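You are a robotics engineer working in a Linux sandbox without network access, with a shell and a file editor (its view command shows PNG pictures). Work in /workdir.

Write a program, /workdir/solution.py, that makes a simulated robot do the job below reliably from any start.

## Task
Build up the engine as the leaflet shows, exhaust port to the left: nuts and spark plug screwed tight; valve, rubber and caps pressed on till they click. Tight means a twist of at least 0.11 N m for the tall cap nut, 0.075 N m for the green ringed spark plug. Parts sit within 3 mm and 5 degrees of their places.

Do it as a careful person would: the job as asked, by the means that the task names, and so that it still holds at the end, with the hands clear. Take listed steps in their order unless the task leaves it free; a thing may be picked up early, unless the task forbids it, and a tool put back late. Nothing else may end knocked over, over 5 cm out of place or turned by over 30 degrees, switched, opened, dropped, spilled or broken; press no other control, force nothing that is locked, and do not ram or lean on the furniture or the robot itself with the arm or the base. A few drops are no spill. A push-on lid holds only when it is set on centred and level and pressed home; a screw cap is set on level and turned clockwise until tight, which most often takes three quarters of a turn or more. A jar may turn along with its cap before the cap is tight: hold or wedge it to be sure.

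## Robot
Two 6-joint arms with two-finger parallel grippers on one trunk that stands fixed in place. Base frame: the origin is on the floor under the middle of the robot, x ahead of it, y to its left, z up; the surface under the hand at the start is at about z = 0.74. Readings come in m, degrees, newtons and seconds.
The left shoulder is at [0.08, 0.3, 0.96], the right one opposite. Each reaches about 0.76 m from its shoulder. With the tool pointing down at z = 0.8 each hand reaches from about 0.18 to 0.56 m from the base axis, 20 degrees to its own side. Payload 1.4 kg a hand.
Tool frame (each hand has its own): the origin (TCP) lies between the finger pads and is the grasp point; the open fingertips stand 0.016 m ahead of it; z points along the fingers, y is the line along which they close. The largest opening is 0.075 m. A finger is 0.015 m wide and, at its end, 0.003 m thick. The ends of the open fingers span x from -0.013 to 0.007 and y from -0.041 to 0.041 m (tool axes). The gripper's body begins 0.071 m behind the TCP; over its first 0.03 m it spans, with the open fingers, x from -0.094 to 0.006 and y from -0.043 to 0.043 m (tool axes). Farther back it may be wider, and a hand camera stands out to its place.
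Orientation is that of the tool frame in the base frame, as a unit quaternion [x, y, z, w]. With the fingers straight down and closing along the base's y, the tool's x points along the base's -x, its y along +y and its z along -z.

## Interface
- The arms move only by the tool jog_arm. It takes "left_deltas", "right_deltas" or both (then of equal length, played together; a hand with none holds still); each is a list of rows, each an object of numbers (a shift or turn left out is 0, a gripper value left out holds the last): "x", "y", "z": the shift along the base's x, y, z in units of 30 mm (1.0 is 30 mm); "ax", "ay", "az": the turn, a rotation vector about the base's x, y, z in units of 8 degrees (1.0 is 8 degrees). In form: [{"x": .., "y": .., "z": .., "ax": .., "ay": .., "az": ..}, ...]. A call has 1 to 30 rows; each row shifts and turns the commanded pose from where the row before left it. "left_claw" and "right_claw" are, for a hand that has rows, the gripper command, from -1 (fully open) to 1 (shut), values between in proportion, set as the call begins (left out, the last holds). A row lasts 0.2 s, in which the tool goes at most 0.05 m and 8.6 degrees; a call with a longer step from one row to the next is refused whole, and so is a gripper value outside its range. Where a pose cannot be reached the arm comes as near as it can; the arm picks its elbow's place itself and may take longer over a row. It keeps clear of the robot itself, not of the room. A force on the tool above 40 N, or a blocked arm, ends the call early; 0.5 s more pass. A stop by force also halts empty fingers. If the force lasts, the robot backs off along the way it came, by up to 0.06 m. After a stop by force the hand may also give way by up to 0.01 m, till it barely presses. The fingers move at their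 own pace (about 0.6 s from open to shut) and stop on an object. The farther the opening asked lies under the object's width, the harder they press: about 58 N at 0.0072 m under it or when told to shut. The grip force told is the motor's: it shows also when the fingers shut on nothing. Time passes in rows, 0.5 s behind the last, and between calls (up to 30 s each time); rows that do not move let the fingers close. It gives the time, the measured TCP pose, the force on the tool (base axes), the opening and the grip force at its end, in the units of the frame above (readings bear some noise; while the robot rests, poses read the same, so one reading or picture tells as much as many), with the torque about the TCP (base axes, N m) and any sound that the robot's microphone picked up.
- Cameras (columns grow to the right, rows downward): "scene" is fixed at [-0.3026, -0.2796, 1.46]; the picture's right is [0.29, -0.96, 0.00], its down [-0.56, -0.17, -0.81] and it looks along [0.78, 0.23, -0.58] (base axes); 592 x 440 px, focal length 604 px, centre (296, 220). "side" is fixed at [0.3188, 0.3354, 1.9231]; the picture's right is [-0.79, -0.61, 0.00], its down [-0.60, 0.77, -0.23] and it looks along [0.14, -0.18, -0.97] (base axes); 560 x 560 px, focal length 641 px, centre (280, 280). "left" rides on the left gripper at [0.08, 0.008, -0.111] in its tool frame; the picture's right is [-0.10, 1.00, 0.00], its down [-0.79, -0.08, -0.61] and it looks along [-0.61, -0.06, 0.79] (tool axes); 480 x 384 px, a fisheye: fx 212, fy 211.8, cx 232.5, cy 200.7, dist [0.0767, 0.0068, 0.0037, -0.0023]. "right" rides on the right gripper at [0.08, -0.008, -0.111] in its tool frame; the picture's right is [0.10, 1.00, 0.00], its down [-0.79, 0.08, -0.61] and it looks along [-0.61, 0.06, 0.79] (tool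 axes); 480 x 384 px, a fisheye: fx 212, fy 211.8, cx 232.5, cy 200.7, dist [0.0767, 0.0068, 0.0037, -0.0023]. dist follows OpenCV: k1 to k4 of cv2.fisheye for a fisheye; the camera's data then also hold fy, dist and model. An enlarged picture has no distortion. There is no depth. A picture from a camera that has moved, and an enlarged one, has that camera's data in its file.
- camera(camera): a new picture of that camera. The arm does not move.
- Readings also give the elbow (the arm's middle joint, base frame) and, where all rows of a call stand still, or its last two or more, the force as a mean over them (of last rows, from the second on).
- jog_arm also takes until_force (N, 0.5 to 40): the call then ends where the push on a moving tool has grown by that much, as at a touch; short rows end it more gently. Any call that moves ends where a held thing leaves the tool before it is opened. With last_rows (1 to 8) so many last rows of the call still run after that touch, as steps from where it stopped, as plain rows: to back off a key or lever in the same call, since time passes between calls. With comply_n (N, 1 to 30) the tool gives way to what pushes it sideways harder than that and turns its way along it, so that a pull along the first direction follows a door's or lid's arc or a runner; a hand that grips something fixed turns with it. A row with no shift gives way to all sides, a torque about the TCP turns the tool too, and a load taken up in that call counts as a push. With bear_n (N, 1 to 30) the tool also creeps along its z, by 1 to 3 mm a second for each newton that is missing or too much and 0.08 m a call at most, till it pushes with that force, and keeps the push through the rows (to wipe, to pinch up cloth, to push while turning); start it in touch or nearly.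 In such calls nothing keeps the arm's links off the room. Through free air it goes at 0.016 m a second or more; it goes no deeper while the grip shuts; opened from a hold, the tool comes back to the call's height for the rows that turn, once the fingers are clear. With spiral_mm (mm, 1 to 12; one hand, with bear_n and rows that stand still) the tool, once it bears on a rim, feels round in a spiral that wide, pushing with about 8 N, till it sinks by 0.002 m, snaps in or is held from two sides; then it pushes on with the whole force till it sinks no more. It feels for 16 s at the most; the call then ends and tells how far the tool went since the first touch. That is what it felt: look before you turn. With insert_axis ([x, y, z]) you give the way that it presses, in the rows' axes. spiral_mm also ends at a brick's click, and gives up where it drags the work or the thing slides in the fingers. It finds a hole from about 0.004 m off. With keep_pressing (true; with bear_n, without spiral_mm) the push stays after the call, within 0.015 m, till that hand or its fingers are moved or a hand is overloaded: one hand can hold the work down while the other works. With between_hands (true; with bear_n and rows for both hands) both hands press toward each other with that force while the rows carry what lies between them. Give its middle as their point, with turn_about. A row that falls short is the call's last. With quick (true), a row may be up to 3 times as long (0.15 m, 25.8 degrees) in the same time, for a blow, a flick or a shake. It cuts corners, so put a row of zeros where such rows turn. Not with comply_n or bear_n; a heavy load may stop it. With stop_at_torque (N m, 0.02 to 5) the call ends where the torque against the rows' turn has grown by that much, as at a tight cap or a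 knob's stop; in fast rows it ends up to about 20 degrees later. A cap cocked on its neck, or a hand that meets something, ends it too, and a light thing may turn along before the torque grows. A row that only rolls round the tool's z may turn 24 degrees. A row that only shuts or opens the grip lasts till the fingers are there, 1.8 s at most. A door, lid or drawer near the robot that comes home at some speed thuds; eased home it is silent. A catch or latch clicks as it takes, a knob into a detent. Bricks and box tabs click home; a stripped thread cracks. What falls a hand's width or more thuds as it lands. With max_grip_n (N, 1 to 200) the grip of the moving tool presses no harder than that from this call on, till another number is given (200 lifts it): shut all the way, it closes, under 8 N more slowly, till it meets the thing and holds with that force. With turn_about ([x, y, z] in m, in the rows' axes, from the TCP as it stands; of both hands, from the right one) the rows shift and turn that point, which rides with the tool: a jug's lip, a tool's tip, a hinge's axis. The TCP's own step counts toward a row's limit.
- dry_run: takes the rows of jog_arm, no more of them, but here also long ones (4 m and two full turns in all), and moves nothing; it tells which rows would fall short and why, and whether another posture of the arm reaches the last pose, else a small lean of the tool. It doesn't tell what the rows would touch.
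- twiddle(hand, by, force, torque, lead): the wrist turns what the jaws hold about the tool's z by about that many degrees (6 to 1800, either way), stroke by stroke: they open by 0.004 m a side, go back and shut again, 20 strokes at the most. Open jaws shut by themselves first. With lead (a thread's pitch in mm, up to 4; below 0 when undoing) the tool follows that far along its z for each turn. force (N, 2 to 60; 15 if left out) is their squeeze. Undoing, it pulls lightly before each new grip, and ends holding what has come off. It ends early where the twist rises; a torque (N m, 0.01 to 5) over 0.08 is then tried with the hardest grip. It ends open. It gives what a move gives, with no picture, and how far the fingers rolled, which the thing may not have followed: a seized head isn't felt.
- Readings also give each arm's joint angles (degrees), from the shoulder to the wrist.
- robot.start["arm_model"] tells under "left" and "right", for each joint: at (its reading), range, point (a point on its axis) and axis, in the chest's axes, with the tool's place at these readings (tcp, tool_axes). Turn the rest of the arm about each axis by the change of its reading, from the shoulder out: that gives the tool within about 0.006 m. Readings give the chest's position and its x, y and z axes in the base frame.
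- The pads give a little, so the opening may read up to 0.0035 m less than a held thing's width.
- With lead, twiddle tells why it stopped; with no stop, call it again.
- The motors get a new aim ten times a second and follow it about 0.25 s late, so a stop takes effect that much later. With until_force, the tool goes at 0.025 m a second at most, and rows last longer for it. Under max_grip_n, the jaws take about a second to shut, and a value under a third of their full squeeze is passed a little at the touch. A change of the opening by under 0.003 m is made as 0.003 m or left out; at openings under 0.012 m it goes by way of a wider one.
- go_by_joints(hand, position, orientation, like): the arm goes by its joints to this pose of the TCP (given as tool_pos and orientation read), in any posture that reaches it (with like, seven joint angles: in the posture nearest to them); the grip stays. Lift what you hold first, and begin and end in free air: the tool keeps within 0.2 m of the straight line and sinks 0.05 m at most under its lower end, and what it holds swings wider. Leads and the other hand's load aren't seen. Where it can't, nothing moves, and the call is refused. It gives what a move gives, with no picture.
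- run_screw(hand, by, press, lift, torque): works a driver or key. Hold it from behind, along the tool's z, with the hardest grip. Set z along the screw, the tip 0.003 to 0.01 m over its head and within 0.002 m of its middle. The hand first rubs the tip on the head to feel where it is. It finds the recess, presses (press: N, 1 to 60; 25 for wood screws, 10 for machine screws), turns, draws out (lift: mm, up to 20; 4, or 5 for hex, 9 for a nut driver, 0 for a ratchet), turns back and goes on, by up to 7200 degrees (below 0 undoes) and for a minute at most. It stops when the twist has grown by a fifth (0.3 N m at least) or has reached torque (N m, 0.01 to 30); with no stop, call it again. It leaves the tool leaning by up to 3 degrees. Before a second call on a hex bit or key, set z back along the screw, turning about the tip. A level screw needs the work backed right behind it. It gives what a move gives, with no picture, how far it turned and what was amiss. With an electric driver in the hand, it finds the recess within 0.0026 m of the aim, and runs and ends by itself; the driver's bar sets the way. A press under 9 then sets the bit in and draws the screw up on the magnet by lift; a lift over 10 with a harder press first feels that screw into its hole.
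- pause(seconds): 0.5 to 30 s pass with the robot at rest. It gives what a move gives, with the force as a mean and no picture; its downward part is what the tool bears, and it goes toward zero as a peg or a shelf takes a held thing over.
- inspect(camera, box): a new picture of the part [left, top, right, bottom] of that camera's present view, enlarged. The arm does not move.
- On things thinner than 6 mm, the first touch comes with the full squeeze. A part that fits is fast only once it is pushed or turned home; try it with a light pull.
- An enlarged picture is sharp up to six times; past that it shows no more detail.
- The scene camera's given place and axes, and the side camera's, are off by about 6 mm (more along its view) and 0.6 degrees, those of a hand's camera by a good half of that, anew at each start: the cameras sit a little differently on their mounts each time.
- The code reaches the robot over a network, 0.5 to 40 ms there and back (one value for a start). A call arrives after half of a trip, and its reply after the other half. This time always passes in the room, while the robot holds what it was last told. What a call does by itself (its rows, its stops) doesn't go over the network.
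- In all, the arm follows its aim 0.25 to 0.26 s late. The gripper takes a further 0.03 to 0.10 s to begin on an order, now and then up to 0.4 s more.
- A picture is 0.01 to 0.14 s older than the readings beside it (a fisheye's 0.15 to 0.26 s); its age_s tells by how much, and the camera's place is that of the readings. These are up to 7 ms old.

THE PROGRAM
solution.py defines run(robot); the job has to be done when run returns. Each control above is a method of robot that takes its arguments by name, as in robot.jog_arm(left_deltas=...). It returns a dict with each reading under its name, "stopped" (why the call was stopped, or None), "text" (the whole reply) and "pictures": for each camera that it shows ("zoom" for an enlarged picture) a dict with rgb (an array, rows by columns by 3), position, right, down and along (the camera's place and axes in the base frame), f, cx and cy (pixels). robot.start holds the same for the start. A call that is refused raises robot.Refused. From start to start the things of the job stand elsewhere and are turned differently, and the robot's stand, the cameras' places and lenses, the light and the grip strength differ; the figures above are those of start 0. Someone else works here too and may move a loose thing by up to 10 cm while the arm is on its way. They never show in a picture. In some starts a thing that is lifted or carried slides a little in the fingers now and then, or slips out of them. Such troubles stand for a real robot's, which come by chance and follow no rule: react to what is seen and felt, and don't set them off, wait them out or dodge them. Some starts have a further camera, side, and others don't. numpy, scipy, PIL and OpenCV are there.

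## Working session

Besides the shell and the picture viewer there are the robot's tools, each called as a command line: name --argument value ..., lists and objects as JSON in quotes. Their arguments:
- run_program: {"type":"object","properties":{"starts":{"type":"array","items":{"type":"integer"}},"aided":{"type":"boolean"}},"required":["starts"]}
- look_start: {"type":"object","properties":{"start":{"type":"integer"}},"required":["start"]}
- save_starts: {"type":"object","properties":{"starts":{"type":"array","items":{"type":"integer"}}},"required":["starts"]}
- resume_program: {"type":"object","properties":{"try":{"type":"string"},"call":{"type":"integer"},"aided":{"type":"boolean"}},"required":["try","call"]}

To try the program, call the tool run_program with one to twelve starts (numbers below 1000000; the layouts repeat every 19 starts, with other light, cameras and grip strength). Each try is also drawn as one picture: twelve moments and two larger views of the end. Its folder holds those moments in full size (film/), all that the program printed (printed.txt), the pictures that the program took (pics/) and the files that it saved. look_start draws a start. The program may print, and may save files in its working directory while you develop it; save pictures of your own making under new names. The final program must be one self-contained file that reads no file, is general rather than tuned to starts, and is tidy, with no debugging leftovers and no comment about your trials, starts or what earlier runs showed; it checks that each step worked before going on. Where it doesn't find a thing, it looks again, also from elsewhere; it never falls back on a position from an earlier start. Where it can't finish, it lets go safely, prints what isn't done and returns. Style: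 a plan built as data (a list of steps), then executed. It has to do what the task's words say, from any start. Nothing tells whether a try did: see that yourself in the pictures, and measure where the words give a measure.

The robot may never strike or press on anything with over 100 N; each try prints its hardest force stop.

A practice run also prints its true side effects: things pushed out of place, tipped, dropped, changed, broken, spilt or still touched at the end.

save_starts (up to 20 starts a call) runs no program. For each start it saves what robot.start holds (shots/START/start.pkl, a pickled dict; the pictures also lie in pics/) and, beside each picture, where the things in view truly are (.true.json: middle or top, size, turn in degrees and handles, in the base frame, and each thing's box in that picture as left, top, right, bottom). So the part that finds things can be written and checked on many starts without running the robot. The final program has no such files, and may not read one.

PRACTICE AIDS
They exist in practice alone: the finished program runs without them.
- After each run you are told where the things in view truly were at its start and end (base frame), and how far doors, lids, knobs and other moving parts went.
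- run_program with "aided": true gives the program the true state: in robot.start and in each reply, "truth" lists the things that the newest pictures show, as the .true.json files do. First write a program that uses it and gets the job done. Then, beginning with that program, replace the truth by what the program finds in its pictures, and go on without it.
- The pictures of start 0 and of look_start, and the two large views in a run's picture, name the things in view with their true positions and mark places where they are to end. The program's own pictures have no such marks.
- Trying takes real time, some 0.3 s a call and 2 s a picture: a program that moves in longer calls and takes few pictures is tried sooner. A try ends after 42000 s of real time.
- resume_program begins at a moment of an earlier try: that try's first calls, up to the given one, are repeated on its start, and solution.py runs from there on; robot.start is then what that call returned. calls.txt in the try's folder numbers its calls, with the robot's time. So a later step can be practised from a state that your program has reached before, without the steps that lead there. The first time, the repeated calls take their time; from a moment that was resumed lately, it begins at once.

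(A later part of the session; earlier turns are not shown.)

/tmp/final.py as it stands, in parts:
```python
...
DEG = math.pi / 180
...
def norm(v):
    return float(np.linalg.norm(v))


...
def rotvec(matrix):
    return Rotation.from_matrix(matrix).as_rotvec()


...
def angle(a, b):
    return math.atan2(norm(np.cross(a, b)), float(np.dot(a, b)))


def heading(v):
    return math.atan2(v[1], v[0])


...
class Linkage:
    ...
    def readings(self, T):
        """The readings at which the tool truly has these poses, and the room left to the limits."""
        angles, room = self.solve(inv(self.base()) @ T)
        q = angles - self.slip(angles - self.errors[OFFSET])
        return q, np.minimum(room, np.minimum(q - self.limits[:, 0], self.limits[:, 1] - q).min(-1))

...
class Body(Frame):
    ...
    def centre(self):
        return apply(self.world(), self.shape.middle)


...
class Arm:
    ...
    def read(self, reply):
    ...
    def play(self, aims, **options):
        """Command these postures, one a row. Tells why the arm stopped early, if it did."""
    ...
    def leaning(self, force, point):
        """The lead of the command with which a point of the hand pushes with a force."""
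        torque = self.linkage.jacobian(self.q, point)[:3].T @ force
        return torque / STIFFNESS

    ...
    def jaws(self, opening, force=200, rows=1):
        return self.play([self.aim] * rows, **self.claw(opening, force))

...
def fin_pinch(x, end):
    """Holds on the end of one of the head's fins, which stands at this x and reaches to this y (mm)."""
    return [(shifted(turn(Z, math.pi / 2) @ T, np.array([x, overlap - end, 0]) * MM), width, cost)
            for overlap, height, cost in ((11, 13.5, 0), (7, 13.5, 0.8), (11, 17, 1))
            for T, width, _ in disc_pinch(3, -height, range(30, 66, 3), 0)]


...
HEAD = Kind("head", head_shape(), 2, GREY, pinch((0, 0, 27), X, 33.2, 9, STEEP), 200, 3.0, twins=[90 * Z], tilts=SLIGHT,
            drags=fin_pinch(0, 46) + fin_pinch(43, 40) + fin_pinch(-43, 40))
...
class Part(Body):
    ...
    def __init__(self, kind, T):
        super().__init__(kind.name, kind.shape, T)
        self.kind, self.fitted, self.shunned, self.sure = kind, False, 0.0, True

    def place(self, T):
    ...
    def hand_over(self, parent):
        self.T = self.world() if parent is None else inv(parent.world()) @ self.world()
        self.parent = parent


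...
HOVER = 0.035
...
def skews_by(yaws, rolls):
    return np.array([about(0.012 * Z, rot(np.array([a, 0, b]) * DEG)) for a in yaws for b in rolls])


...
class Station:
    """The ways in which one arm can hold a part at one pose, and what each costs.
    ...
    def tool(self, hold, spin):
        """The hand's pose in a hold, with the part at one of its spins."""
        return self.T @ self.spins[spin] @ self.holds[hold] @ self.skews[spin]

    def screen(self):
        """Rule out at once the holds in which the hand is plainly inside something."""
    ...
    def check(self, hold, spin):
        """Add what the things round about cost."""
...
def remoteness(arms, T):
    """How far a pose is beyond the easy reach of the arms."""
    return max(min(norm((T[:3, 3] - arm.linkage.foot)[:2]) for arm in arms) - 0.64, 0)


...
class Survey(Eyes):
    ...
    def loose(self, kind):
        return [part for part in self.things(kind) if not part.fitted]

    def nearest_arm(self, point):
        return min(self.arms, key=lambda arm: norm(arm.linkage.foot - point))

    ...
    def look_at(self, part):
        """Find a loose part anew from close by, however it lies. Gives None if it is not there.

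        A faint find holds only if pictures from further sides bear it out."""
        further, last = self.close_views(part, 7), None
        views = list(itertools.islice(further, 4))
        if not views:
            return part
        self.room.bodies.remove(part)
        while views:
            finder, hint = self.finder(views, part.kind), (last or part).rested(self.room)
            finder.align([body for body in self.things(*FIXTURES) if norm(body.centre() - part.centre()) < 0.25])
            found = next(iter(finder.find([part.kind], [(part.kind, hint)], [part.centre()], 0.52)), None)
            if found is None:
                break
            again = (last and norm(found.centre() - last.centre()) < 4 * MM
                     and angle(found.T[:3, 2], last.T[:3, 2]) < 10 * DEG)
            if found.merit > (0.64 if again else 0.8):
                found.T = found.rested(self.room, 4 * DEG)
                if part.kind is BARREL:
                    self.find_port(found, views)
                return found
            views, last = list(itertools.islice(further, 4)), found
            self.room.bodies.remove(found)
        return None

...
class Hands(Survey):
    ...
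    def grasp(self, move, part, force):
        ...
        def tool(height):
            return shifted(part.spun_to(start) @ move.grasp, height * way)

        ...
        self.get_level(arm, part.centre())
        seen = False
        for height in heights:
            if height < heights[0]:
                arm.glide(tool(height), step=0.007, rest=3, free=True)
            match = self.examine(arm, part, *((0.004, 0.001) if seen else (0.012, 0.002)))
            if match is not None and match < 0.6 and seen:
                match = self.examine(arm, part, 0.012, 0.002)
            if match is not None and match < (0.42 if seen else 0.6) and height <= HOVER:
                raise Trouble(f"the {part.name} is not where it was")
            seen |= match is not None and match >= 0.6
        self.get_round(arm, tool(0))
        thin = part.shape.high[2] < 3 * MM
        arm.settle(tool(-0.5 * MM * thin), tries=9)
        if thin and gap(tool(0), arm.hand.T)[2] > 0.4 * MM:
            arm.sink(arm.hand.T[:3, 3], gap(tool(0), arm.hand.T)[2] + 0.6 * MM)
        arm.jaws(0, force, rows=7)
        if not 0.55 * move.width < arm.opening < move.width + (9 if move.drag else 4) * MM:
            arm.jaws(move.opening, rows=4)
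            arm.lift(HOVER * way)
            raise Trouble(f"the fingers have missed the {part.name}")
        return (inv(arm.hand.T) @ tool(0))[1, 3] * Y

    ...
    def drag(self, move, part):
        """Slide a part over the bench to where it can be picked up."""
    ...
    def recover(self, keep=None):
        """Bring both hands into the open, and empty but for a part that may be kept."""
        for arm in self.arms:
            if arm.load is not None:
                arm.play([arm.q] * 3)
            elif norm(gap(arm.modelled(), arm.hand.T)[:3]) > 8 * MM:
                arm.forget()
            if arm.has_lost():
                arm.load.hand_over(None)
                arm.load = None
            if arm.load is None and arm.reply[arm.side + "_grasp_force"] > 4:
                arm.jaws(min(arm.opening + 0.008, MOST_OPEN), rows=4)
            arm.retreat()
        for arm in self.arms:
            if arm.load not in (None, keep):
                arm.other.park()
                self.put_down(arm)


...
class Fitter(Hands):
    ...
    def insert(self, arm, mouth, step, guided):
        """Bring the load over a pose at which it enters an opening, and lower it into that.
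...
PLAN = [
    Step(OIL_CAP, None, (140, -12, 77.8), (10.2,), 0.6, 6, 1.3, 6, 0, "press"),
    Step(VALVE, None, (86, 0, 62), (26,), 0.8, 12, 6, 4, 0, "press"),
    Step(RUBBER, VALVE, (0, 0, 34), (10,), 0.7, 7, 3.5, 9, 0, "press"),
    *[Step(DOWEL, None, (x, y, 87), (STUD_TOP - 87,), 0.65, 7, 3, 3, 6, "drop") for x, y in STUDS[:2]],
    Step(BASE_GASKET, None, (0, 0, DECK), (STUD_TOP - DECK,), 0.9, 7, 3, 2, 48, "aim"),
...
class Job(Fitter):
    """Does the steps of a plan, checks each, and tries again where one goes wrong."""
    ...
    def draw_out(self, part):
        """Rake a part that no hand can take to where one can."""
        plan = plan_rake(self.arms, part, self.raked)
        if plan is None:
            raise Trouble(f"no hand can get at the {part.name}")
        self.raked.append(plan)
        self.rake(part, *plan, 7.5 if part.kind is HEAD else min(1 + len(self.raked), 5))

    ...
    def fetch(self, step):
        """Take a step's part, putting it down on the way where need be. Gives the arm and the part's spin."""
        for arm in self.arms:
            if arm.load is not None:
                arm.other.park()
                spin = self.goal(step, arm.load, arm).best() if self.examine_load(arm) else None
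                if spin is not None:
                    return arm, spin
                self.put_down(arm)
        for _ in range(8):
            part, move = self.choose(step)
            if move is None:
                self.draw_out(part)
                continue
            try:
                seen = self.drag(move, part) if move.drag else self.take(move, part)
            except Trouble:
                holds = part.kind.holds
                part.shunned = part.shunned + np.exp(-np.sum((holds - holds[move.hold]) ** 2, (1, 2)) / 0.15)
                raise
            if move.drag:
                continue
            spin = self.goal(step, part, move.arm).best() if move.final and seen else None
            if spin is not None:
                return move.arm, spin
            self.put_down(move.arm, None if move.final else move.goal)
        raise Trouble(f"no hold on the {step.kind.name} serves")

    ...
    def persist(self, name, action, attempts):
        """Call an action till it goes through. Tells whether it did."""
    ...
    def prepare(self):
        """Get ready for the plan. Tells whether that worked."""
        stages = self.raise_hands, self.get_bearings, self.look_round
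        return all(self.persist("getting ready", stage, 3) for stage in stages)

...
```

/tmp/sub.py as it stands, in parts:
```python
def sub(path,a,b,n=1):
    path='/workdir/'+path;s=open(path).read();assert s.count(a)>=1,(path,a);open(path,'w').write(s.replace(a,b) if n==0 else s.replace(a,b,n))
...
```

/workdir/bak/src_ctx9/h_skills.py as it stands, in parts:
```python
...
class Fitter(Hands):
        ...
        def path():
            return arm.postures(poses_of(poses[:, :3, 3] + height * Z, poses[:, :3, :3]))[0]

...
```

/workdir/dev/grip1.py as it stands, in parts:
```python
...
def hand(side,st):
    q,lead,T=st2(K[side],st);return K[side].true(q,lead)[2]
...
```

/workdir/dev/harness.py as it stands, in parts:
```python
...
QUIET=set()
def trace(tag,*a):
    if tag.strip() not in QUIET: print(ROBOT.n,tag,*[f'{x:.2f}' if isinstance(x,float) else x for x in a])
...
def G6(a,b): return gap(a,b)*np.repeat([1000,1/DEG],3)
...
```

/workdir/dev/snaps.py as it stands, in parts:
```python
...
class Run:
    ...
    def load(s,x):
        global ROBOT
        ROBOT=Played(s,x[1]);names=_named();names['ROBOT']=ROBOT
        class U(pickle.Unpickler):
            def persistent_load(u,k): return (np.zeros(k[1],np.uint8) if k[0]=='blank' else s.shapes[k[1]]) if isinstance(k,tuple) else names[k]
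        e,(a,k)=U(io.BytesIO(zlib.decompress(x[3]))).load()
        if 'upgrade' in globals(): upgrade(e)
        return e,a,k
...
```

```bash
cd /workdir; cat dev/snaps.py | head -40; cat dev/harness.py; ls runs/086_start125 | grep -v png | head -50; cat src/d_linkage.py
```

```text
"""offline access to snapshots: for s in Snaps(run).of('line_up'): e,a,k=s.load(); e.line_up(*a,**k)"""
import glob,pickle,io,zlib,sys,os
for _f in sorted(glob.glob('/workdir/src/[a-z]*_*.py')): exec(compile(open(_f).read(),_f,'exec'))
OFFLINE=True
exec(open('/workdir/dev/harness.py').read())
sys.path.insert(0,"/workdir/dev")
SHOWN=[]
def show(view,bodies,name='',covers=()):
    im=(255*(view.rgb[...,::-1]/255.)**(1/1.3)).astype(np.uint8).copy()
    for k,b in enumerate(bodies):
        n,p,a=visible(view,b,covers,300,border=0)
        for u,v in view.project(apply(b.world(),p)): cv2.circle(im,(int(round(u*4)),int(round(v*4))),3,[(0,255,0),(255,255,0),(255,0,255),(0,255,255)][k%4],-1,cv2.LINE_AA,2)
    cv2.putText(im,f'{ROBOT.n} {name}',(4,14),0,.5,(0,255,255),1);SHOWN.append(im)
def sheet(cols=4,scale=.8,ims=None):
    ims=[cv2.resize(i,(int(480*scale),)*2,interpolation=cv2.INTER_AREA) for i in (SHOWN if ims is None else ims)];ims+=[ims[0]*0]*(-len(ims)%cols)
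    cv2.imwrite('/tmp/a.png',np.vstack([np.hstack(ims[k:k+cols]) for k in range(0,len(ims),cols)]))
def record(*a): pass
def checkpoint(*a): pass
def _all(path):
    out=[]
    with open(path,'rb') as f:
        while 1:
            try: out.append(pickle.load(f))
            except EOFError: return out
class Played:
    class Refused(Exception): pass
    def __init__(s,run,n): s.run,s.n=run,n
    def __getattr__(s,k):
        def call(**a):
            s.n+=1;kind,r=s.run.replies[s.n]
            if kind!=k: raise StopIteration(f'{s.n}: {kind} was called, not {k}')
            r=dict(r)
            if k=='inspect': r['pictures']={'zoom':{**r['pictures']['zoom'],'rgb':s.run.picture(s.n)}}
            return r
        return call
class Run:
    def __init__(s,name):
        s.dir=sorted(glob.glob(f'/workdir/runs/{name}' if '_' in str(name) else f'/workdir/runs/{name}_*'))[0];s.name=os.path.basename(s.dir)
        s.replies={n:(k,r) for n,k,r in _all(s.dir+'/replies.pkl')};s.snaps=_all(s.dir+'/snaps.pkl');s.shapes=[]
        for d in _all(s.dir+'/shapes.pkl'): o=Shape.__new__(Shape);o.__dict__.update(d);s.shapes.append(o)
import pickle,time,traceback,glob,os,sys
np.set_printoptions(precision=2,suppress=True,linewidth=170)
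QUIET=set()
def trace(tag,*a):
    if tag.strip() not in QUIET: print(ROBOT.n,tag,*[f'{x:.2f}' if isinstance(x,float) else x for x in a])
def troubled(e,t):
    if not isinstance(t,Trouble): traceback.print_exc(file=sys.stdout)
    checkpoint(e,'trouble' if isinstance(t,Trouble) else 'crash')
def G6(a,b): return gap(a,b)*np.repeat([1000,1/DEG],3)
def said(r): return ' / '.join(l[:90] for l in r['text'].split('\n') if not l.startswith(('left','right','chest')))
def describe(e,moves): return [(m.arm.side,'hold %d lean %.0f'%(m.hold,angle(m.grasp[:3,2],-Z)/DEG*np.sign(-m.grasp[2,0])),'skew %.0f'%(norm(rotvec(m.skew[:3,:3]))/DEG),round(m.opening*1000),m.goal is not None and (apply(inv(e.engine.T),m.goal[:3,3]).round(2).tolist(),round(m.goal[2,2],1).item())) for m in moves]
def record(tag,arm,path):
    with open('moves.pkl','ab') as f: pickle.dump((tag,arm.side,path[-4:],arm.q,arm.aim,arm.linkage.weight(arm.q),arm.load.name if arm.load else None,np.r_[arm.reply[arm.side+'_ft_force'],arm.reply[arm.side+'_ft_torque']]),f)
class Counted:
    def __init__(s,robot): s.robot=robot;s.start=robot.start;s.Refused=robot.Refused;s.n=0;s.last=robot.start;s.log=[]
    def __getattr__(s,k):
        f=getattr(s.robot,k)
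        def call(**a):
            s.n+=1;r=f(**a)
            if 't' in r: s.last=r
            with open('replies.pkl','ab') as o: pickle.dump((s.n,k,{**r,'pictures':{c:{**P,'rgb':None} for c,P in r.get('pictures',{}).items()}}),o)
            with open('replies.txt','a') as o: o.write(f"{s.n} {k} {({x:(len(y) if x.endswith('deltas') else y) for x,y in a.items()})} stopped={r.get('stopped')} | "+' / '.join(l for l in r['text'].split('\n') if not l.startswith(('left_','right_','chest')))+'\n')
            return r
        return call
def _named():
    g={k:v for k,v in globals().items() if isinstance(v,(type,Shape)) or callable(v) and getattr(v,'__module__',None)==__name__ or type(v).__name__ in('Kind','Sort')}
    for k,v in list(g.items()):
        if type(v).__name__ in('Kind','Sort'): g[k+'.shape']=v.shape
    g.update({f'F{k}':v for k,v in FINGERS.items()})
    return g
def checkpoint(state,label=''):
    names={id(v):k for k,v in _named().items()};names[id(ROBOT)]='ROBOT'
    class P(pickle.Pickler):
        def persistent_id(s,o): return names.get(id(o))
    r=ROBOT.last
    with open(f"ck_{r['t']:.1f}_{ROBOT.n}.pkl",'wb') as f:
        pickle.dump((np.r_[r['left_tool_pos'],r['right_tool_pos']],ROBOT.n),f);P(f).dump(state)
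    print(f"CK call {ROBOT.n} t {r['t']:.0f} cpu {time.process_time():.0f} {label}")
def load_ck(path,robot=None):
    names=_named();names['ROBOT']=robot
    class U(pickle.Unpickler):
        def persistent_load(s,k): return names[k]
    with open(path,'rb') as f:
        n=pickle.load(f)[1];return U(f).load(),n
def restore():
    r=ROBOT.start
    if r['t']==0: return None
    if 'SNAP' in globals(): return from_snap(*SNAP)[0]
    here=np.r_[r['left_tool_pos'],r['right_tool_pos']]
    files=[f for f in sorted(glob.glob("/workdir/runs/*/ck_*.pkl"),reverse=True) if abs(float(f.split('ck_')[1].split('_')[0])-r['t'])<3+r['t']*.01]
    best=min(files,key=lambda f:round(norm(pickle.load(open(f,'rb'))[0]-here)*1000+.2*abs(float(f.split('ck_')[1].split('_')[0])-r['t']),1))
    state,ROBOT.n=load_ck(best,ROBOT);print('resumed',best,r['t'],(pickle.load(open(best,'rb'))[0]-here)*1000)
    if 'upgrade' in globals(): upgrade(state)
    for a in state.arms: a.read(r)
    return state
def pack(view,**kw):
    a=view.arm
    return dict(rgb=cv2.imencode('.png',view.rgb)[1],f=view.f,cx=view.centre[0]+.5,cy=view.centre[1]+.5,hand=view.frame.parent.T.copy(),mount=view.frame.T.copy(),
        side=a.side,opening=a.opening,q=a.q.copy(),oq=a.other.q.copy(),ohand=a.other.hand.T.copy(),oopening=a.other.opening,**kw)
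def show(view,bodies,name='',covers=()):
    im=(255*(view.rgb[...,::-1]/255.)**(1/1.3)).astype(np.uint8).copy()
    for k,b in enumerate(bodies):
        n,p,a=visible(view,b,covers,250,border=0)
        for u,v in view.project(apply(b.world(),p)): cv2.circle(im,(int(round(u*4)),int(round(v*4))),3,[(0,255,0),(255,255,0),(255,0,255),(0,255,255)][k%4],-1,cv2.LINE_AA,2)
    cv2.putText(im,f'{ROBOT.n} {name}',(4,14),0,.5,(0,255,255),1);cv2.imwrite(f'v{ROBOT.n:04d}_{len(glob.glob(f"v{ROBOT.n:04d}*"))}.jpg',im)
def run(robot):
    global ROBOT
    ROBOT=Counted(robot);out=sys.stdout;sys.stdout=open('log.txt','w',buffering=1)
    global STATE
    STATE=restore()
    try: script(ROBOT,STATE)
    except Exception:
        traceback.print_exc(file=sys.stdout)
        if STATE is not None: checkpoint(STATE,'crash')
    sys.stdout.close();sys.stdout=out;print(''.join(open('log.txt').readlines()[-2:])[-200:])
SHAPES={}
def snap(tag,e,args):
    names={id(v):k for k,v in _named().items()};names[id(ROBOT)]='ROBOT'
    class P(pickle.Pickler):
        def persistent_id(s,o):
            if id(o) in names: return names[id(o)]
            if isinstance(o,np.ndarray) and o.dtype==np.uint8 and o.size>50000: return ('blank',o.shape)
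            if isinstance(o,Shape):
                if id(o) not in SHAPES:
                    SHAPES[id(o)]=(len(SHAPES),o)
                    with open('shapes.pkl','ab') as f: pickle.dump(o.__dict__,f)
                return ('shape',SHAPES[id(o)][0])
    import io,zlib
    b=io.BytesIO();P(b).dump((e,args))
    with open('snaps.pkl','ab') as f: pickle.dump((tag,ROBOT.n,getattr(e,'done',0),zlib.compress(b.getvalue(),3)),f)
def _wrap(cls,name):
    f=getattr(cls,name)
    def g(self,*a,**k):
        if 'ROBOT' in globals() and not globals().get('OFFLINE'): snap(name,self,(a,k))
        return f(self,*a,**k)
    setattr(cls,name,g)
for _n in ('line_up','orient','examine','examine_load','locate','gauge','get_level','look_at','moves','search','stroke','put_down','triangulate'): _wrap(Job,_n)
def from_snap(run,n):
    """state of the last snapshot taken at call n of a run"""
    import io,zlib
    def every(path):
        with open(f'/workdir/runs/{run}/{path}','rb') as f:
            while 1:
                try: yield pickle.load(f)
                except EOFError: return
    shapes=[]
    for d in every('shapes.pkl'): o=Shape.__new__(Shape);o.__dict__.update(d);shapes.append(o)
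    x=[x for x in every('snaps.pkl') if x[1]==n][0];names=_named();names['ROBOT']=ROBOT
    class U(pickle.Unpickler):
        def persistent_load(u,k): return (np.zeros(k[1],np.uint8) if k[0]=='blank' else shapes[k[1]]) if isinstance(k,tuple) else names[k]
    e,(a,k)=U(io.BytesIO(zlib.decompress(x[3]))).load();ROBOT.n=n
    if 'upgrade' in globals(): upgrade(e)
    for arm in e.arms: arm.read(ROBOT.start)
    return e,a
calls.txt
ck_111.1_96.pkl
ck_1167.4_954.pkl
ck_1167.4_956.pkl
ck_1238.4_1004.pkl
ck_1238.4_1006.pkl
ck_1302.2_1052.pkl
ck_1302.2_1054.pkl
ck_1374.0_1104.pkl
ck_1374.0_1106.pkl
ck_1437.7_1156.pkl
ck_1437.7_1158.pkl
ck_1444.7_1163.pkl
ck_1505.9_1208.pkl
ck_1809.3_1336.pkl
ck_1812.6_1340.pkl
ck_1888.8_1403.pkl
ck_208.4_160.pkl
ck_208.4_162.pkl
ck_2230.4_1557.pkl
ck_2232.7_1561.pkl
ck_2353.0_1654.pkl
ck_2667.6_1793.pkl
ck_2670.5_1797.pkl
ck_2738.2_1851.pkl
ck_279.5_224.pkl
ck_279.5_226.pkl
ck_3169.8_2028.pkl
ck_3247.4_2093.pkl
ck_3480.3_2191.pkl
ck_353.5_294.pkl
ck_3589.6_2276.pkl
ck_3589.6_2278.pkl
ck_376.6_311.pkl
ck_436.2_362.pkl
ck_436.2_364.pkl
ck_495.1_417.pkl
ck_495.1_419.pkl
ck_559.4_481.pkl
ck_559.4_483.pkl
ck_780.9_681.pkl
ck_780.9_683.pkl
ck_881.4_776.pkl
ck_881.4_778.pkl
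ck_927.0_809.pkl
ck_961.2_833.pkl
film
log.txt
moves.pkl
pics
# ---------------------------------------------------------------- an arm's joints

JOINTS = [0, 1, 3, 4, 5, 6]
DOWN = np.diag([-1.0, 1.0, -1.0])
MASSES = np.array([0, 1.47, 0.98, 0.47, 0.4, 0.9])
OFFSET, SAG, PLAY, BASE, MOUNT = (slice(k, k + 6) for k in range(0, 30, 6))
USUAL_ERRORS = np.r_[np.zeros(6), np.array([0, 0.04, 0.1, 0.25, 0.4, 0]) * DEG,
                     np.array([-0.16, -0.06, -0.05, -0.1, -0.15, -0.1]) * DEG, np.zeros(12)]
ERROR_SPREAD = np.r_[np.array([0.5, 0.6, 0.6, 2.5, 1.8, 2.5, 0.01, 0.05, 0.1, 0.25, 0.3, 0.1]) * DEG,
                     np.full(6, 0.1 * DEG), 8 * MM, 4 * MM, 2 * MM, 0.7 * DEG, 1.2 * DEG, 0.01 * DEG,
                     np.full(3, 0.4 * MM), np.full(3, 0.15 * DEG)]


def turns(axis, angles):
    """The matrices that turn about one of the three axes."""
    R = np.zeros(np.shape(angles) + (3, 3))
    i, j = (axis + 1) % 3, (axis + 2) % 3
    R[..., axis, axis] = 1
    R[..., i, i] = R[..., j, j] = np.cos(angles)
    R[..., j, i] = np.sin(angles)
    R[..., i, j] = -R[..., j, i]
    return R


class Linkage:
    """The geometry of one arm, and the errors of its joint readings as learnt from pictures."""

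    def __init__(self, start, side):
        model = start["arm_model"][side]
        rest = np.radians(model["at"])[JOINTS]
        points, axes = np.array(model["point"])[JOINTS], unit(np.array(model["axis"])[JOINTS])
        wrist = points[4] + axes[4] * np.dot(points[5] - points[4], axes[4])
        steps = np.diff(np.vstack([points[:4], wrist]), axis=0)
        self.bars = (steps[:, 2] + 1j * (steps @ np.cross(axes[1], Z))) * np.exp(-1j * np.r_[0, np.cumsum(rest[1:4])])
        self.foot = points[0] + start["chest position"]
        self.tip = np.array(model["tool_axes"]) @ (model["tcp"] - wrist)
        self.limits = np.radians(model["range"])[JOINTS]
        self.limits[0] = -100 * DEG, 100 * DEG
        self.errors, self.spread = USUAL_ERRORS.copy(), np.diag(ERROR_SPREAD ** 2)
        own = self.solve(pose(np.add(model["tcp"], start["chest position"]), np.array(model["tool_axes"]).T))[0]
        self.signs = np.sign(np.sum(self.links(own)[1] * axes, 1))
        self.zeros = np.round((own - self.signs * rest) / math.pi) * math.pi

    def angles(self, told, position):
        """The joint angles from their rounded readings, refined by the tool's position."""
        q = self.zeros + self.signs * np.radians(told)[JOINTS]
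        points, axes, T = self.links(q)
        J = np.cross(axes, T[:3, 3] - points).T
        return q + J.T @ np.linalg.solve(J @ J.T + 0.1 ** 2 * np.eye(3), position - T[:3, 3])

    def links(self, angles):
        """For joint angles (one set or many): a point on each axis, the axes, and the tool's pose."""
        pitch = np.cumsum(angles[..., 1:4], -1)
        flat = self.bars[0] + np.cumsum(self.bars[1:] * np.exp(1j * pitch), -1)
        flat = np.concatenate([0 * flat[..., :1], 0 * flat[..., :1] + self.bars[0], flat, flat[..., -1:]], -1)
        plane = turns(2, angles[..., 0])
        points = self.foot + flat.imag[..., None] * plane[..., None, :, 0] + flat.real[..., None] * Z
        fork = plane @ turns(1, pitch[..., 2] - math.pi)
        T = np.zeros(angles.shape[:-1] + (4, 4))
        T[..., :3, :3] = fork @ turns(0, math.pi / 2 - angles[..., 4]) @ DOWN @ turns(2, angles[..., 5])
        T[..., :3, 3], T[..., 3, 3] = points[..., 5, :] + T[..., :3, :3] @ self.tip, 1
        across = plane[..., 1]
        return points, np.stack([plane[..., 2], across, across, across, -fork[..., 0], T[..., :3, 2]], -2), T

    def solve(self, T):
        """The joint angles for tool poses, and by what angle they keep clear of their limits."""
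        wrist = T[..., :3, 3] - T[..., :3, :3] @ self.tip - self.foot
        swivel = np.arctan2(wrist[..., 1], wrist[..., 0])
        R = turns(2, -swivel) @ T[..., :3, :3]
        pitch = np.arctan2(-R[..., 0, 2], -R[..., 2, 2]) + math.pi
        rest = wrist[..., 2] + 1j * np.hypot(wrist[..., 0], wrist[..., 1]) - self.bars[0]
        rest = rest - self.bars[3] * np.exp(1j * pitch)
        upper, fore = np.abs(self.bars[1:3])
        cosine = (np.abs(rest) ** 2 - upper ** 2 - fore ** 2) / (2 * upper * fore)
        bend = np.arccos(np.clip(cosine, -1, 1))
        elbow = bend - np.angle(self.bars[2] / self.bars[1])
        shoulder = np.angle(rest / (self.bars[1] + self.bars[2] * np.exp(1j * elbow)))
        angles = np.stack([swivel, shoulder, elbow, wrap(pitch - shoulder - elbow),
                           np.arccos(np.clip(R[..., 1, 2], -1, 1)), np.arctan2(R[..., 1, 0], R[..., 1, 1])], -1)
        room = np.minimum(angles - self.limits[:, 0], self.limits[:, 1] - angles).min(-1)
        spare = upper + fore - np.abs(rest)
        return angles, np.minimum(room, (spare - 4.5 * MM) * DEG / (1.3 * MM))

    def weight(self, angles):
        """The torque of the arm's weight about each joint."""
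        points, axes, T = self.links(angles)
        ends = np.concatenate([points[..., 1:, :], (T @ [-0.04, 0, -0.04, 1])[..., None, :3]], -2)
        outer = np.cumsum(MASSES[::-1])[::-1, None]
        moments = np.cumsum((MASSES[:, None] * (points + ends) / 2)[..., ::-1, :], -2)[..., ::-1, :] - outer * points
        return 9.8 * (axes[..., 1] * moments[..., 0] - axes[..., 0] * moments[..., 1])

    def base(self):
        return shifted(about(self.foot, rot(self.errors[BASE][3:])), self.errors[BASE][:3])

    def slip(self, q, slack=0.0):
        """True joint angles less their readings; slack (-1 to 1) is where each motor stands within its play."""
        return self.errors[OFFSET] + self.errors[SAG] * self.weight(q) + self.errors[PLAY] * slack

    def true(self, q, slack=0.0):
        """The links where they truly are at the given readings."""
        points, axes, T = self.links(q + self.slip(q, slack))
        base = self.base()
        return apply(base, points), axes @ base[:3, :3].T, base @ T

    def readings(self, T):
        """The readings at which the tool truly has these poses, and the room left to the limits."""
        angles, room = self.solve(inv(self.base()) @ T)
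        q = angles - self.slip(angles - self.errors[OFFSET])
        return q, np.minimum(room, np.minimum(q - self.limits[:, 0], self.limits[:, 1] - q).min(-1))

    def jacobian(self, q, point=None):
        points, axes, T = self.true(q)
        return np.c_[np.cross(axes, (T[:3, 3] if point is None else point) - points), axes].T

    def influence(self, q, slack):
        """The tool's true pose, and how each error nudges it."""
        T = self.true(q, slack)[2]
        back = np.kron(np.eye(2), T[:3, :3].T)
        J = back @ self.jacobian(q)
        base = np.eye(6)
        base[:3, 3:] = np.cross(np.eye(3), T[:3, 3] - self.foot).T
        return T, np.hstack([J, J * self.weight(q), J * slack, back @ base, np.eye(6)])


def calibrate(sightings, engine, engine_free):
    """Fit the arms' errors, and the engine's place, to hand poses that were seen relative to the engine."""
    linkages = list(dict.fromkeys(s[0] for s in sightings))
    size = len(ERROR_SPREAD)
    sigma = np.r_[np.array([0.05, 0.05, 0.2]) * (1 if engine_free else 1e-7), np.tile(ERROR_SPREAD, len(linkages))]
    roughness = np.diag(np.r_[np.full(3, 0.5 * MM), np.full(3, 0.1 * DEG)] ** 2)
    for round_number in range(4):
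        total = np.diag(sigma ** -2.0)
        push = total @ np.concatenate([np.zeros(3)] + [USUAL_ERRORS - k.errors for k in linkages])
        for linkage, q, slack, seen, spread in sightings:
            T, influence = linkage.influence(q, slack)
            J = np.zeros((6, len(sigma)))
            first = 3 + size * linkages.index(linkage)
            J[:, first:first + size] = influence
            J[:3, :3] = -T[:3, :3].T @ np.c_[X, Y, np.cross(Z, T[:3, 3] - engine.T[:3, 3])]
            J[3:, 2] = -T[2, :3]
            error = between(nudge(T, linkage.errors[MOUNT]), engine.T @ seen)
            weight = np.linalg.inv(spread + roughness)
            if round_number:
                weight /= 1 + error @ weight @ error / 30
            total += J.T @ weight @ J
            push += J.T @ weight @ error
        spread = np.linalg.inv(total * np.outer(sigma, sigma)) * np.outer(sigma, sigma)
        step = spread @ push
        engine.T = pose(engine.T[:3, 3] + [step[0], step[1], 0], rot(Z * step[2]) @ engine.T[:3, :3])
        for k, linkage in enumerate(linkages):
            own = slice(3 + size * k, 3 + size * (k + 1))
            linkage.errors, linkage.spread = linkage.errors + step[own], spread[own, own]
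```

```bash
cd /workdir; sed -n 1,119p src/e_arm.py
```

```text
# ---------------------------------------------------------------- the room and the arms

class Body(Frame):
    """A thing with a shape and a pose."""

    def __init__(self, name, shape, T, parent=None, halo=-0.25 * MM):
        super().__init__(T, parent, shape)
        self.name, self.halo = name, halo

    def centre(self):
        return apply(self.world(), self.shape.middle)


def trunk_shape():
    s = Shape(10)
    s.box((-250, -431, 785), (160, 431, 865), "black")
    for side in (1, -1):
        s.lathe([(54, 850), (54, 1015)], "black", at(60, side * 300))
    s.box((-160, -50, 895), (-30, 50, 1500), "black")
    return s.finish()


class Room:
    """Everything that stands on or by the bench."""

    def __init__(self):
        self.trunk = Body("trunk", trunk_shape(), np.eye(4), halo=4 * MM)
        self.bodies = []
        self.engine = None
        self.walls = np.zeros((0, 4))
        self.clicks = 0

    def listen(self, reply):
        """Keep count of the parts that have clicked home, less those that have popped out again."""
        sounds = reply["text"].partition("heard")[2].partition("\n")[0]
        self.clicks += sounds.count("snap") + sounds.count("click") - sounds.count("pop")

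    def clearance(self, balls, skip=(), table=True):
        """The least gap between the balls (rows of x, y, z and radius) and the things."""
        balls = balls.reshape(-1, 4)
        least = (balls[:, 2] - balls[:, 3]).min() - TABLE if table else 1.0
        for wall in self.walls:
            least = min(least, (balls[:, :3] @ wall[:3] + wall[3] - balls[:, 3]).min())
        low, high = (balls[:, :3] - balls[:, 3:]).min(0), (balls[:, :3] + balls[:, 3:]).max(0)
        for body in self.bodies:
            centre = body.centre()
            if body not in skip and norm(centre - np.clip(centre, low, high)) < body.shape.radius + 0.04:
                least = min(least, body.shape.gap(apply(inv(body.world()), balls[:, :3]), balls[:, 3]))
        return least

    def touching(self, balls, skip):
        """For each set of balls: whether any of them is inside a thing."""
        hit = np.zeros(len(balls), bool)
        for body in self.bodies + [self.trunk]:
            near = np.linalg.norm(balls[:, 0, :3] - body.centre(), axis=1) < body.shape.radius + 0.22
            for chunk in np.array_split(np.flatnonzero(near & ~hit & (body not in skip)), len(balls) // 300 + 1):
                points, radii = apply(inv(body.world()), balls[chunk, :, :3]), balls[chunk, :, 3]
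                inside = np.linalg.norm(points - np.clip(points, body.shape.low, body.shape.high), axis=2) <= radii
                inside[inside] = body.shape.distance(points[inside]) < radii[inside]
                hit[chunk] = inside.any(1)
        return hit

    def floor(self, points):
        """The height of what there is to rest on under each point."""
        heights = np.full(points.shape[:-1], TABLE)
        for body in self.bodies:
            if body.shape.floors:
                local = apply(inv(body.world()), points)
                for x, y, wide, deep, top in body.shape.floors:
                    heights[(np.abs(local[..., 0] - x) < wide) & (np.abs(local[..., 1] - y) < deep)] = TABLE + top
        return heights

    def dropped(self, shape, T):
        """A pose, lowered or raised till the shape rests on something."""
        points = apply(T, shape.skin[:, :3])
        return shifted(T, Z * (self.floor(points) - points[:, 2]).max())


def carried(poses, balls):
    """Balls given in a frame, at each of its poses."""
    points = balls[:, :3] @ np.swapaxes(poses[..., :3, :3], -1, -2) + poses[..., None, :3, 3]
    return np.concatenate([points, np.broadcast_to(balls[:, 3:], points.shape[:-1] + (1,))], -1)


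def hand_balls(opening):
    """Balls that cover the hand; those far from the fingertips are padded, since their place is less sure."""
    finger = FINGER_BALLS + [0, opening / 2, 0, 0]
    balls = np.vstack([finger, finger * [1, -1, 1, 1], PALM_BALLS])
    balls[:, 3] += 0.03 * np.maximum(np.linalg.norm(balls[:, :3] * [1, 0, 1], axis=1) - 0.02, 0)
    return balls


def stance(yaw, pitch, roll=0.0):
    """Tool orientations that lean from straight down towards a heading, then roll about the fingers."""
    return turns(2, yaw) @ turns(1, -pitch) @ DOWN @ turns(2, roll)


def poses_of(positions, matrices):
    T = np.zeros(np.broadcast_shapes(np.shape(positions)[:-1], np.shape(matrices)[:-2]) + (4, 4))
    T[..., :3, :3], T[..., :3, 3], T[..., 3, 3] = matrices, positions, 1
    return T


FOLDED = np.radians([0, -55, 126, 56, 90, 0])
ROOM_TO_LIMITS = 4 * DEG
MOST_OPEN = 0.075
JOINT_COST = np.array([1.5, 1.0, 1.0, 0.6, 0.6, 0.4])
UNLOADED = np.array([True, False, False, False, True, True])
JITTER = np.array([0.08, 0.13, 0.17, 0.2, 0.2, 0.3]) * DEG
TUG = np.array([1.7, 1.15, 1.15, 1.15, 1.15, 1.15])
STIFFNESS = np.array([80.0, 80.0, 80.0, 10.0, 10.0, 10.0])


class Arm:
    """One arm with its hand and camera. Poses are the true ones, as far as they are known."""

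    def __init__(self, robot, side, room):
        self.robot, self.side, self.room = robot, side, room
        self.linkage = Linkage(robot.start, side)
```

```bash
cd /workdir/dev; sed -n 40,80p snaps.py; cat > t110.py <<'E'
exec(open('snaps.py').read())
for run,n in (('086_start125',787),('084_start119',715)):
    try: R=Run(run)
    except Exception as x: print(run,x);continue
    k=[i for i,s in enumerate(R.snaps) if s[0]=='moves' and s[1]==n][0]
    e,a,kw=R.load(k) if hasattr(R,'load') else None
    part=e.loose(HEAD)[0];arm=e.nearest_arm(part.centre())
    print(run,part.T[:3,3].round(3),heading(part.T[:3,0])/DEG,arm.linkage.foot,arm.linkage.limits/DEG)
    yaws,rolls=range(-42,43,7),range(-49,50,7)
    st=Station(arm,part,part.T,skews=skews_by(yaws,rolls),dragging=True).screen()
    print('finite',np.isfinite(st.costs).sum())
    out=[]
    for h,s in zip(*np.nonzero(np.isfinite(st.costs))):
        c0=st.costs[h,s];st.check(h,s)
        T=st.tool(h,s);q,room=arm.linkage.readings(T)
        out.append((st.costs[h,s],c0,h,rotvec(st.skews[s][:3,:3])/DEG,st.openings[h,s]*1000,room/DEG,q/DEG,angle(T[:3,2],-Z)/DEG,T[2,1]))
    for o in sorted(out,key=lambda o:o[0])[:14]: print(*[np.round(x,1) for x in o])
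    print('by skew')
    for o in sorted(out,key=lambda o:norm(o[3]))[:14]: print(*[np.round(x,1) for x in o])
E
python3 t110.py 2>&1 | tail -70
```

```text
        for d in _all(s.dir+'/shapes.pkl'): o=Shape.__new__(Shape);o.__dict__.update(d);s.shapes.append(o)
    def picture(s,n):
        if not hasattr(s,'files'):
            f=sorted(glob.glob(s.dir+'/pics/*_zoom.png'),key=lambda f:int(os.path.basename(f).split('_')[0]));ns=[k for k in sorted(s.replies) if s.replies[k][0]=='inspect']
            s.files=dict(zip(ns[::-1],f[::-1]))
        return cv2.imread(s.files[n])[...,::-1].copy()
    def of(s,*tags): return [x for x in s.snaps if x[0] in tags]
    def at(s,n,tag=None): return [x for x in s.snaps if x[1]<n and tag in (None,x[0])][-1]
    def load(s,x):
        global ROBOT
        ROBOT=Played(s,x[1]);names=_named();names['ROBOT']=ROBOT
        class U(pickle.Unpickler):
            def persistent_load(u,k): return (np.zeros(k[1],np.uint8) if k[0]=='blank' else s.shapes[k[1]]) if isinstance(k,tuple) else names[k]
        e,(a,k)=U(io.BytesIO(zlib.decompress(x[3]))).load()
        if 'upgrade' in globals(): upgrade(e)
        return e,a,k
    def redo(s,x):
        e,a,k=s.load(x);return e,a,getattr(e,x[0])(*a,**k)
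def upgrade(e):
    for a in getattr(e,'arms',[]):
        if not hasattr(a,'home'): a.home=np.r_[math.copysign(45*DEG,a.linkage.foot[1]),FOLDED[1:]]
_named0=_named
def _named():
    g=_named0();g.setdefault('PORT',None);return g
Traceback (most recent call last):
  File "/workdir/dev/t110.py", line 6, in <module>
    e,a,kw=R.load(k) if hasattr(R,'load') else None
           ~~~~~~^^^
  File "<string>", line 50, in load
TypeError: 'int' object is not subscriptable
```

```bash
cd /workdir/dev; sed -i 's/R.load(k) if hasattr(R,.load.) else None/R.load(R.snaps[k])/' t110.py; python3 t110.py 2>&1 | tail -70; grep -n "^FINGER\|^PAD" -A3 ../src/*.py | head -40
```

```text
 [   2.  175.]
 [ -88.   88.]
 [   2.  178.]
 [-118.  118.]]
finite 340
5.1 3.8 48 [  0.   0. -21.] 12.0 6.9 [ -8.3  80.   39.6   1.9  76.4 -25.4] 57.0 -0.3
5.3 4.8 120 [ -7.   0. -28.] 25.0 4.2 [ -5.5  81.2  35.9   6.5  72.1 -31.3] 55.6 -0.3
5.6 5.2 108 [ -7.   0. -35.] 25.0 8.4 [ -5.1  79.1  41.4   3.5  72.7 -38.2] 55.2 -0.4
5.6 5.0 97 [ -7.   0. -35.] 25.0 12.1 [ -5.2  78.3  45.5  -2.9  72.3 -37.8] 58.2 -0.4
5.7 5.1 96 [ -7.   0. -35.] 25.0 5.4 [ -5.   80.9  37.6   5.5  72.7 -38.1] 55.2 -0.4
5.7 5.1 121 [ -7.   0. -35.] 25.0 12.3 [ -5.2  77.8  45.7  -2.5  72.3 -37.8] 58.2 -0.4
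5.8 5.2 109 [ -7.   0. -35.] 25.0 15.1 [ -5.2  76.8  48.5  -4.4  72.3 -37.8] 58.2 -0.4
5.9 5.4 107 [  0.   0. -35.] 25.0 7.8 [ -3.1  79.3  40.7   4.1  80.9 -36.7] 54.0 -0.5
6.0 5.3 95 [  0.   0. -35.] 25.0 4.7 [ -3.   81.2  36.7   6.1  81.  -36.7] 54.0 -0.5
6.0 5.5 109 [-14.   0. -35.] 25.0 6.7 [ -7.1  80.3  39.4   4.7  64.4 -40.1] 56.8 -0.4
6.1 4.5 48 [  0.   0. -28.] 12.0 8.6 [ -7.8  79.2  41.7   0.5  76.8 -32.1] 57.0 -0.4
6.1 5.4 106 [  7.   0. -28.] 25.0 2.8 [ -1.4  82.3  33.7   8.9  89.1 -28.9] 53.0 -0.4
6.1 5.6 120 [ -7.   0. -35.] 25.0 5.5 [ -5.   80.4  37.7   5.8  72.7 -38.1] 55.2 -0.4
6.2 5.5 97 [-14.   0. -35.] 25.0 3.7 [ -7.   82.3  35.2   6.8  64.5 -40. ] 56.8 -0.4
by skew
inf 4.1 35 [  0.   0. -21.] 1.0 2.8 [ -8.2  82.1  33.8   8.6  76.9 -25.9] 54.0 -0.3
5.1 3.8 48 [  0.   0. -21.] 12.0 6.9 [ -8.3  80.   39.6   1.9  76.4 -25.4] 57.0 -0.3
inf 4.1 24 [  0.   0. -28.] 1.0 8.5 [ -7.8  79.7  41.5   0.2  76.8 -32.1] 57.0 -0.4
inf 4.7 35 [  0.   0. -28.] 1.0 4.6 [ -7.7  81.   36.5   7.   77.2 -32.6] 54.0 -0.4
inf 4.3 36 [  0.   0. -28.] 1.0 11.5 [ -7.9  78.1  44.9  -1.5  76.7 -32.2] 57.0 -0.4
6.1 4.5 48 [  0.   0. -28.] 12.0 8.6 [ -7.8  79.2  41.7   0.5  76.8 -32.1] 57.0 -0.4
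6.5 5.1 119 [  0.   0. -28.] 25.0 3.2 [ -3.4  81.7  34.3   8.1  80.7 -30. ] 54.0 -0.4
inf 4.5 23 [  7.   0. -28.] 1.0 6.7 [ -5.7  80.6  39.3   1.9  85.4 -31.2] 56.0 -0.4
inf 5.4 34 [  7.   0. -28.] 1.0 2.7 [ -5.6  82.3  33.6   8.9  85.7 -31.5] 53.0 -0.4
inf 4.6 35 [  7.   0. -28.] 1.0 9.7 [ -5.8  78.9  42.9   0.   85.3 -31.2] 56.0 -0.4
inf 4.7 36 [ -7.   0. -28.] 1.0 4.2 [ -9.8  81.5  35.9   7.   68.7 -34. ] 55.6 -0.3
6.9 5.0 47 [  7.   0. -28.] 12.0 6.8 [ -5.7  80.2  39.4   2.2  85.4 -31.2] 56.0 -0.4
7.0 4.6 48 [  7.   0. -28.] 12.0 13.2 [ -5.8  77.8  46.7  -5.6  84.9 -30.8] 58.9 -0.5
inf 6.1 72 [  7.   0. -28.] 1.0 4.4 [ -9.9  83.2  36.2  -0.4  81.5 -33. ] 58.9 -0.5
084_start119 [0.76 0.13 0.74] 81.11700417225475 [0.06 0.3  0.92] [[-100.  100.]
 [ -88.  118.]
 [   2.  175.]
 [ -88.   88.]
 [   2.  178.]
 [-118.  118.]]
finite 770
4.3 3.6 120 [14.  0. 21.] 17.0 8.2 [ -8.1  78.5  41.3   8.3 104.4  19.9] 55.6 0.2
4.4 3.7 119 [ 7.  0. 21.] 17.0 5.1 [-10.2  79.7  37.4  12.4  95.9  18.3] 53.0 0.2
4.5 3.4 46 [  0.   0. -14.] 12.0 2.4 [-13.9  81.1  33.3  17.1  86.2 -19.2] 51.0 -0.2
4.5 2.6 107 [ 7.  0. 14.] 17.0 8.1 [-9.7 78.3 41.2  9.6 96.4 11.6] 53.5 0.1
4.8 3.4 107 [14.  0. 14.] 17.0 4.0 [ -7.6  80.8  35.8  13.8 105.   13.2] 53.5 0.1
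5.0 3.2 120 [ 7.  0. 21.] 25.0 12.5 [-10.2  76.6  46.1   3.8  95.9  18.4] 56.0 0.2
5.0 3.4 46 [  7.   0. -14.] 17.0 4.2 [-11.8  80.2  36.1  14.   94.7 -17.9] 52.2 -0.3
5.0 4.7 106 [  0.   0. -28.] 25.0 4.3 [ -8.7  80.3  36.2  14.8  90.2 -29.8] 51.0 -0.4
5.1 4.0 120 [ 7.  0. 28.] 17.0 12.8 [-10.7  76.5  46.4   4.   95.3  25.1] 55.6 0.3
5.1 4.2 83 [  0.   0. -21.] 17.0 2.7 [-17.6  82.   33.7  12.9  83.1 -28.2] 54.0 -0.3
5.2 4.0 106 [  0.   0. -21.] 25.0 3.3 [ -9.2  80.9  34.6  15.8  89.8 -23.1] 51.0 -0.3
5.2 3.5 47 [ -7.   0. -21.] 12.0 6.6 [-15.6  78.7  39.3  12.2  78.  -27.2] 53.0 -0.2
5.2 3.8 48 [-14.   0. -21.] 12.0 7.1 [-17.7  79.   40.   10.5  69.4 -28.9] 55.6 -0.2
5.3 4.1 83 [  7.   0. -21.] 17.0 6.1 [-15.6  80.3  38.7   7.8  91.5 -26.9] 55.6 -0.4
by skew
4.5 3.4 46 [  0.   0. -14.] 12.0 2.4 [-13.9  81.1  33.3  17.1  86.2 -19.2] 51.0 -0.2
5.4 3.0 71 [  0.   0. -14.] 9.0 4.3 [-18.2  81.   36.3  11.4  82.6 -21.5] 54.0 -0.2
5.0 3.4 46 [  7.   0. -14.] 17.0 4.2 [-11.8  80.2  36.1  14.   94.7 -17.9] 52.2 -0.3
4.5 2.6 107 [ 7.  0. 14.] 17.0 8.1 [-9.7 78.3 41.2  9.6 96.4 11.6] 53.5 0.1
4.8 3.4 107 [14.  0. 14.] 17.0 4.0 [ -7.6  80.8  35.8  13.8 105.   13.2] 53.5 0.1
inf 3.5 22 [  0.   0. -21.] 1.0 3.5 [-13.4  80.8  35.   15.7  86.6 -25.9] 51.0 -0.3
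inf 3.5 34 [  0.   0. -21.] 1.0 6.5 [-13.5  78.7  39.3  13.5  86.6 -25.9] 51.0 -0.3
inf 3.8 34 [ 0.  0. 21.] 1.0 4.0 [-16.5  80.4  35.7  15.5  84.2  14.1] 51.0 0.3
5.4 4.0 46 [  0.   0. -21.] 12.0 3.5 [-13.4  80.3  35.   16.1  86.6 -25.9] 51.0 -0.3
inf 3.7 59 [  0.   0. -21.] 1.0 2.6 [-17.6  82.4  33.6  12.6  83.1 -28.2] 54.0 -0.3
5.1 4.2 83 [  0.   0. -21.] 17.0 2.7 [-17.6  82.   33.7  12.9  83.1 -28.2] 54.0 -0.3
5.2 4.0 106 [  0.   0. -21.] 25.0 3.3 [ -9.2  80.9  34.6  15.8  89.8 -23.1] 51.0 -0.3
inf 4.1 106 [ 0.  0. 21.] 1.0 2.5 [-12.3  81.5  33.5  16.4  87.4  16.9] 51.0 0.3
inf 3.8 34 [ 7.  0. 21.] 1.0 3.2 [-14.4  80.5  34.6  17.2  92.7  15.5] 50.1 0.2
../src/b_shapes.py:212:FINGER = np.array([(16, -5.5, -0.1, 2.8), (-10.8, -29.7, 0.7, 7.5), (-28, -45.5, 1.8, 14.7), (-40, -62, 2.6, 19.7),
../src/b_shapes.py-213-                   (-46, -77, 3.0, 22.2), (-50, -96, 3.0, 24), (-59, -96, 3.0, 25)])
../src/b_shapes.py:214:FINGER_EDGE = 5.5
../src/b_shapes.py:215:PAD = np.array([(x, 0, z) for z in range(-26, 17, 2)
../src/b_shapes.py-216-                for x in np.linspace(np.interp(-z, -FINGER[:, 0], FINGER[:, 1]), FINGER_EDGE, 12)]) * MM
../src/b_shapes.py-217-
../src/b_shapes.py-218-
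--
../src/b_shapes.py:258:FINGER_BALLS = finger_balls()
../src/b_shapes.py-259-PALM_BALLS = np.array([(x, y, -74, 14) for x in (-84, -64, -44, -24, -4) for y in (-32, -11, 11, 32)]
../src/b_shapes.py-260-                      + [(-43.5, 0, z, 32) for z in (-100, -125, -150, -175)] + [(-80, 0, -95, 18)]
../src/b_shapes.py-261-                      + [(x, 0, -124, 10) for x in (0, 18, 36, 54, 70)] + [(88, 0, -121, 21)]) * MM
../src/b_shapes.py:262:FINGERS, PALM, CAMERA = {side: finger_shape(side) for side in (1, -1)}, palm_shape(), camera_shape()
../src/b_shapes.py-263-
../src/b_shapes.py-264-
```

```bash
cd /workdir; cat > /tmp/e1.py <<'E'
import sys;sys.path.insert(0,'/workdir/dev')
from sub import *
sub('src/g_parts.py','''        self.kind, self.fitted, self.shunned, self.sure = kind, False, 0.0, True
''','''        self.kind, self.fitted, self.shunned, self.sure, self.astray = kind, False, 0.0, True, False
''')
sub('src/gs_survey.py','''        if not views:
            return part
''','''        if not views and not part.astray:
            return part
''')
sub('src/h_skills.py','''                arm.load.hand_over(None)
                arm.load = None
''','''                arm.load.hand_over(None)
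                arm.load.astray, arm.load = True, None
''')
sub('src/h_skills.py','''            if match is not None and match < (0.42 if seen else 0.6) and height <= HOVER:
                raise''','''            if match is not None and match < (0.42 if seen else 0.6) and height <= HOVER:
                part.astray = True
                raise''')
sub('src/h_skills.py','''        arm.jaws(0, force, rows=7)
''','''        if move.drag:
            arm.play([arm.q + arm.leaning(-4 * Z, arm.hand.T[:3, 3])] * 3)
            trace('borne', G6(tool(0), arm.hand.T))
        arm.jaws(0, force, rows=7)
''')
sub('src/g_parts.py','((11, 13.5, 0), (7, 13.5, 0.8), (11, 17, 1))','((11, 13.5, 0), (7, 13.5, 1.4), (11, 17, 2.6))')
E
python3 /tmp/e1.py
cat > dev/x4.py <<'E'
def script(robot,e):
    global STATE
    QUIET.update(['cand','found','mount'])
    e=STATE=Job(robot);assert e.prepare()
    step=PLAN[8];e.done=8;e.part=None;e.raked=[];e.tried=[]
    choose=e.choose;count=[0]
    def go():
        e.recover()
        for _ in range(4):
            part,move=e.choose(step)
            if move is None: e.draw_out(part);continue
            if not move.drag: print('TAKEABLE',part.T[:3,3]);return
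            try: e.drag(move,part)
            except Trouble:
                holds = part.kind.holds
                part.shunned = part.shunned + np.exp(-np.sum((holds - holds[move.hold]) ** 2, (1, 2)) / 0.15)
                raise
            if remoteness(e.arms,part.T)<0.06: print('NEAR',part.T[:3,3]);return
    print('END',e.persist('head',go,4))
E
cd dev; python3 build.py harness.py main.py x4.py
```

```text
undefined SNAP in restore
unused __getattr__
unused pack
```

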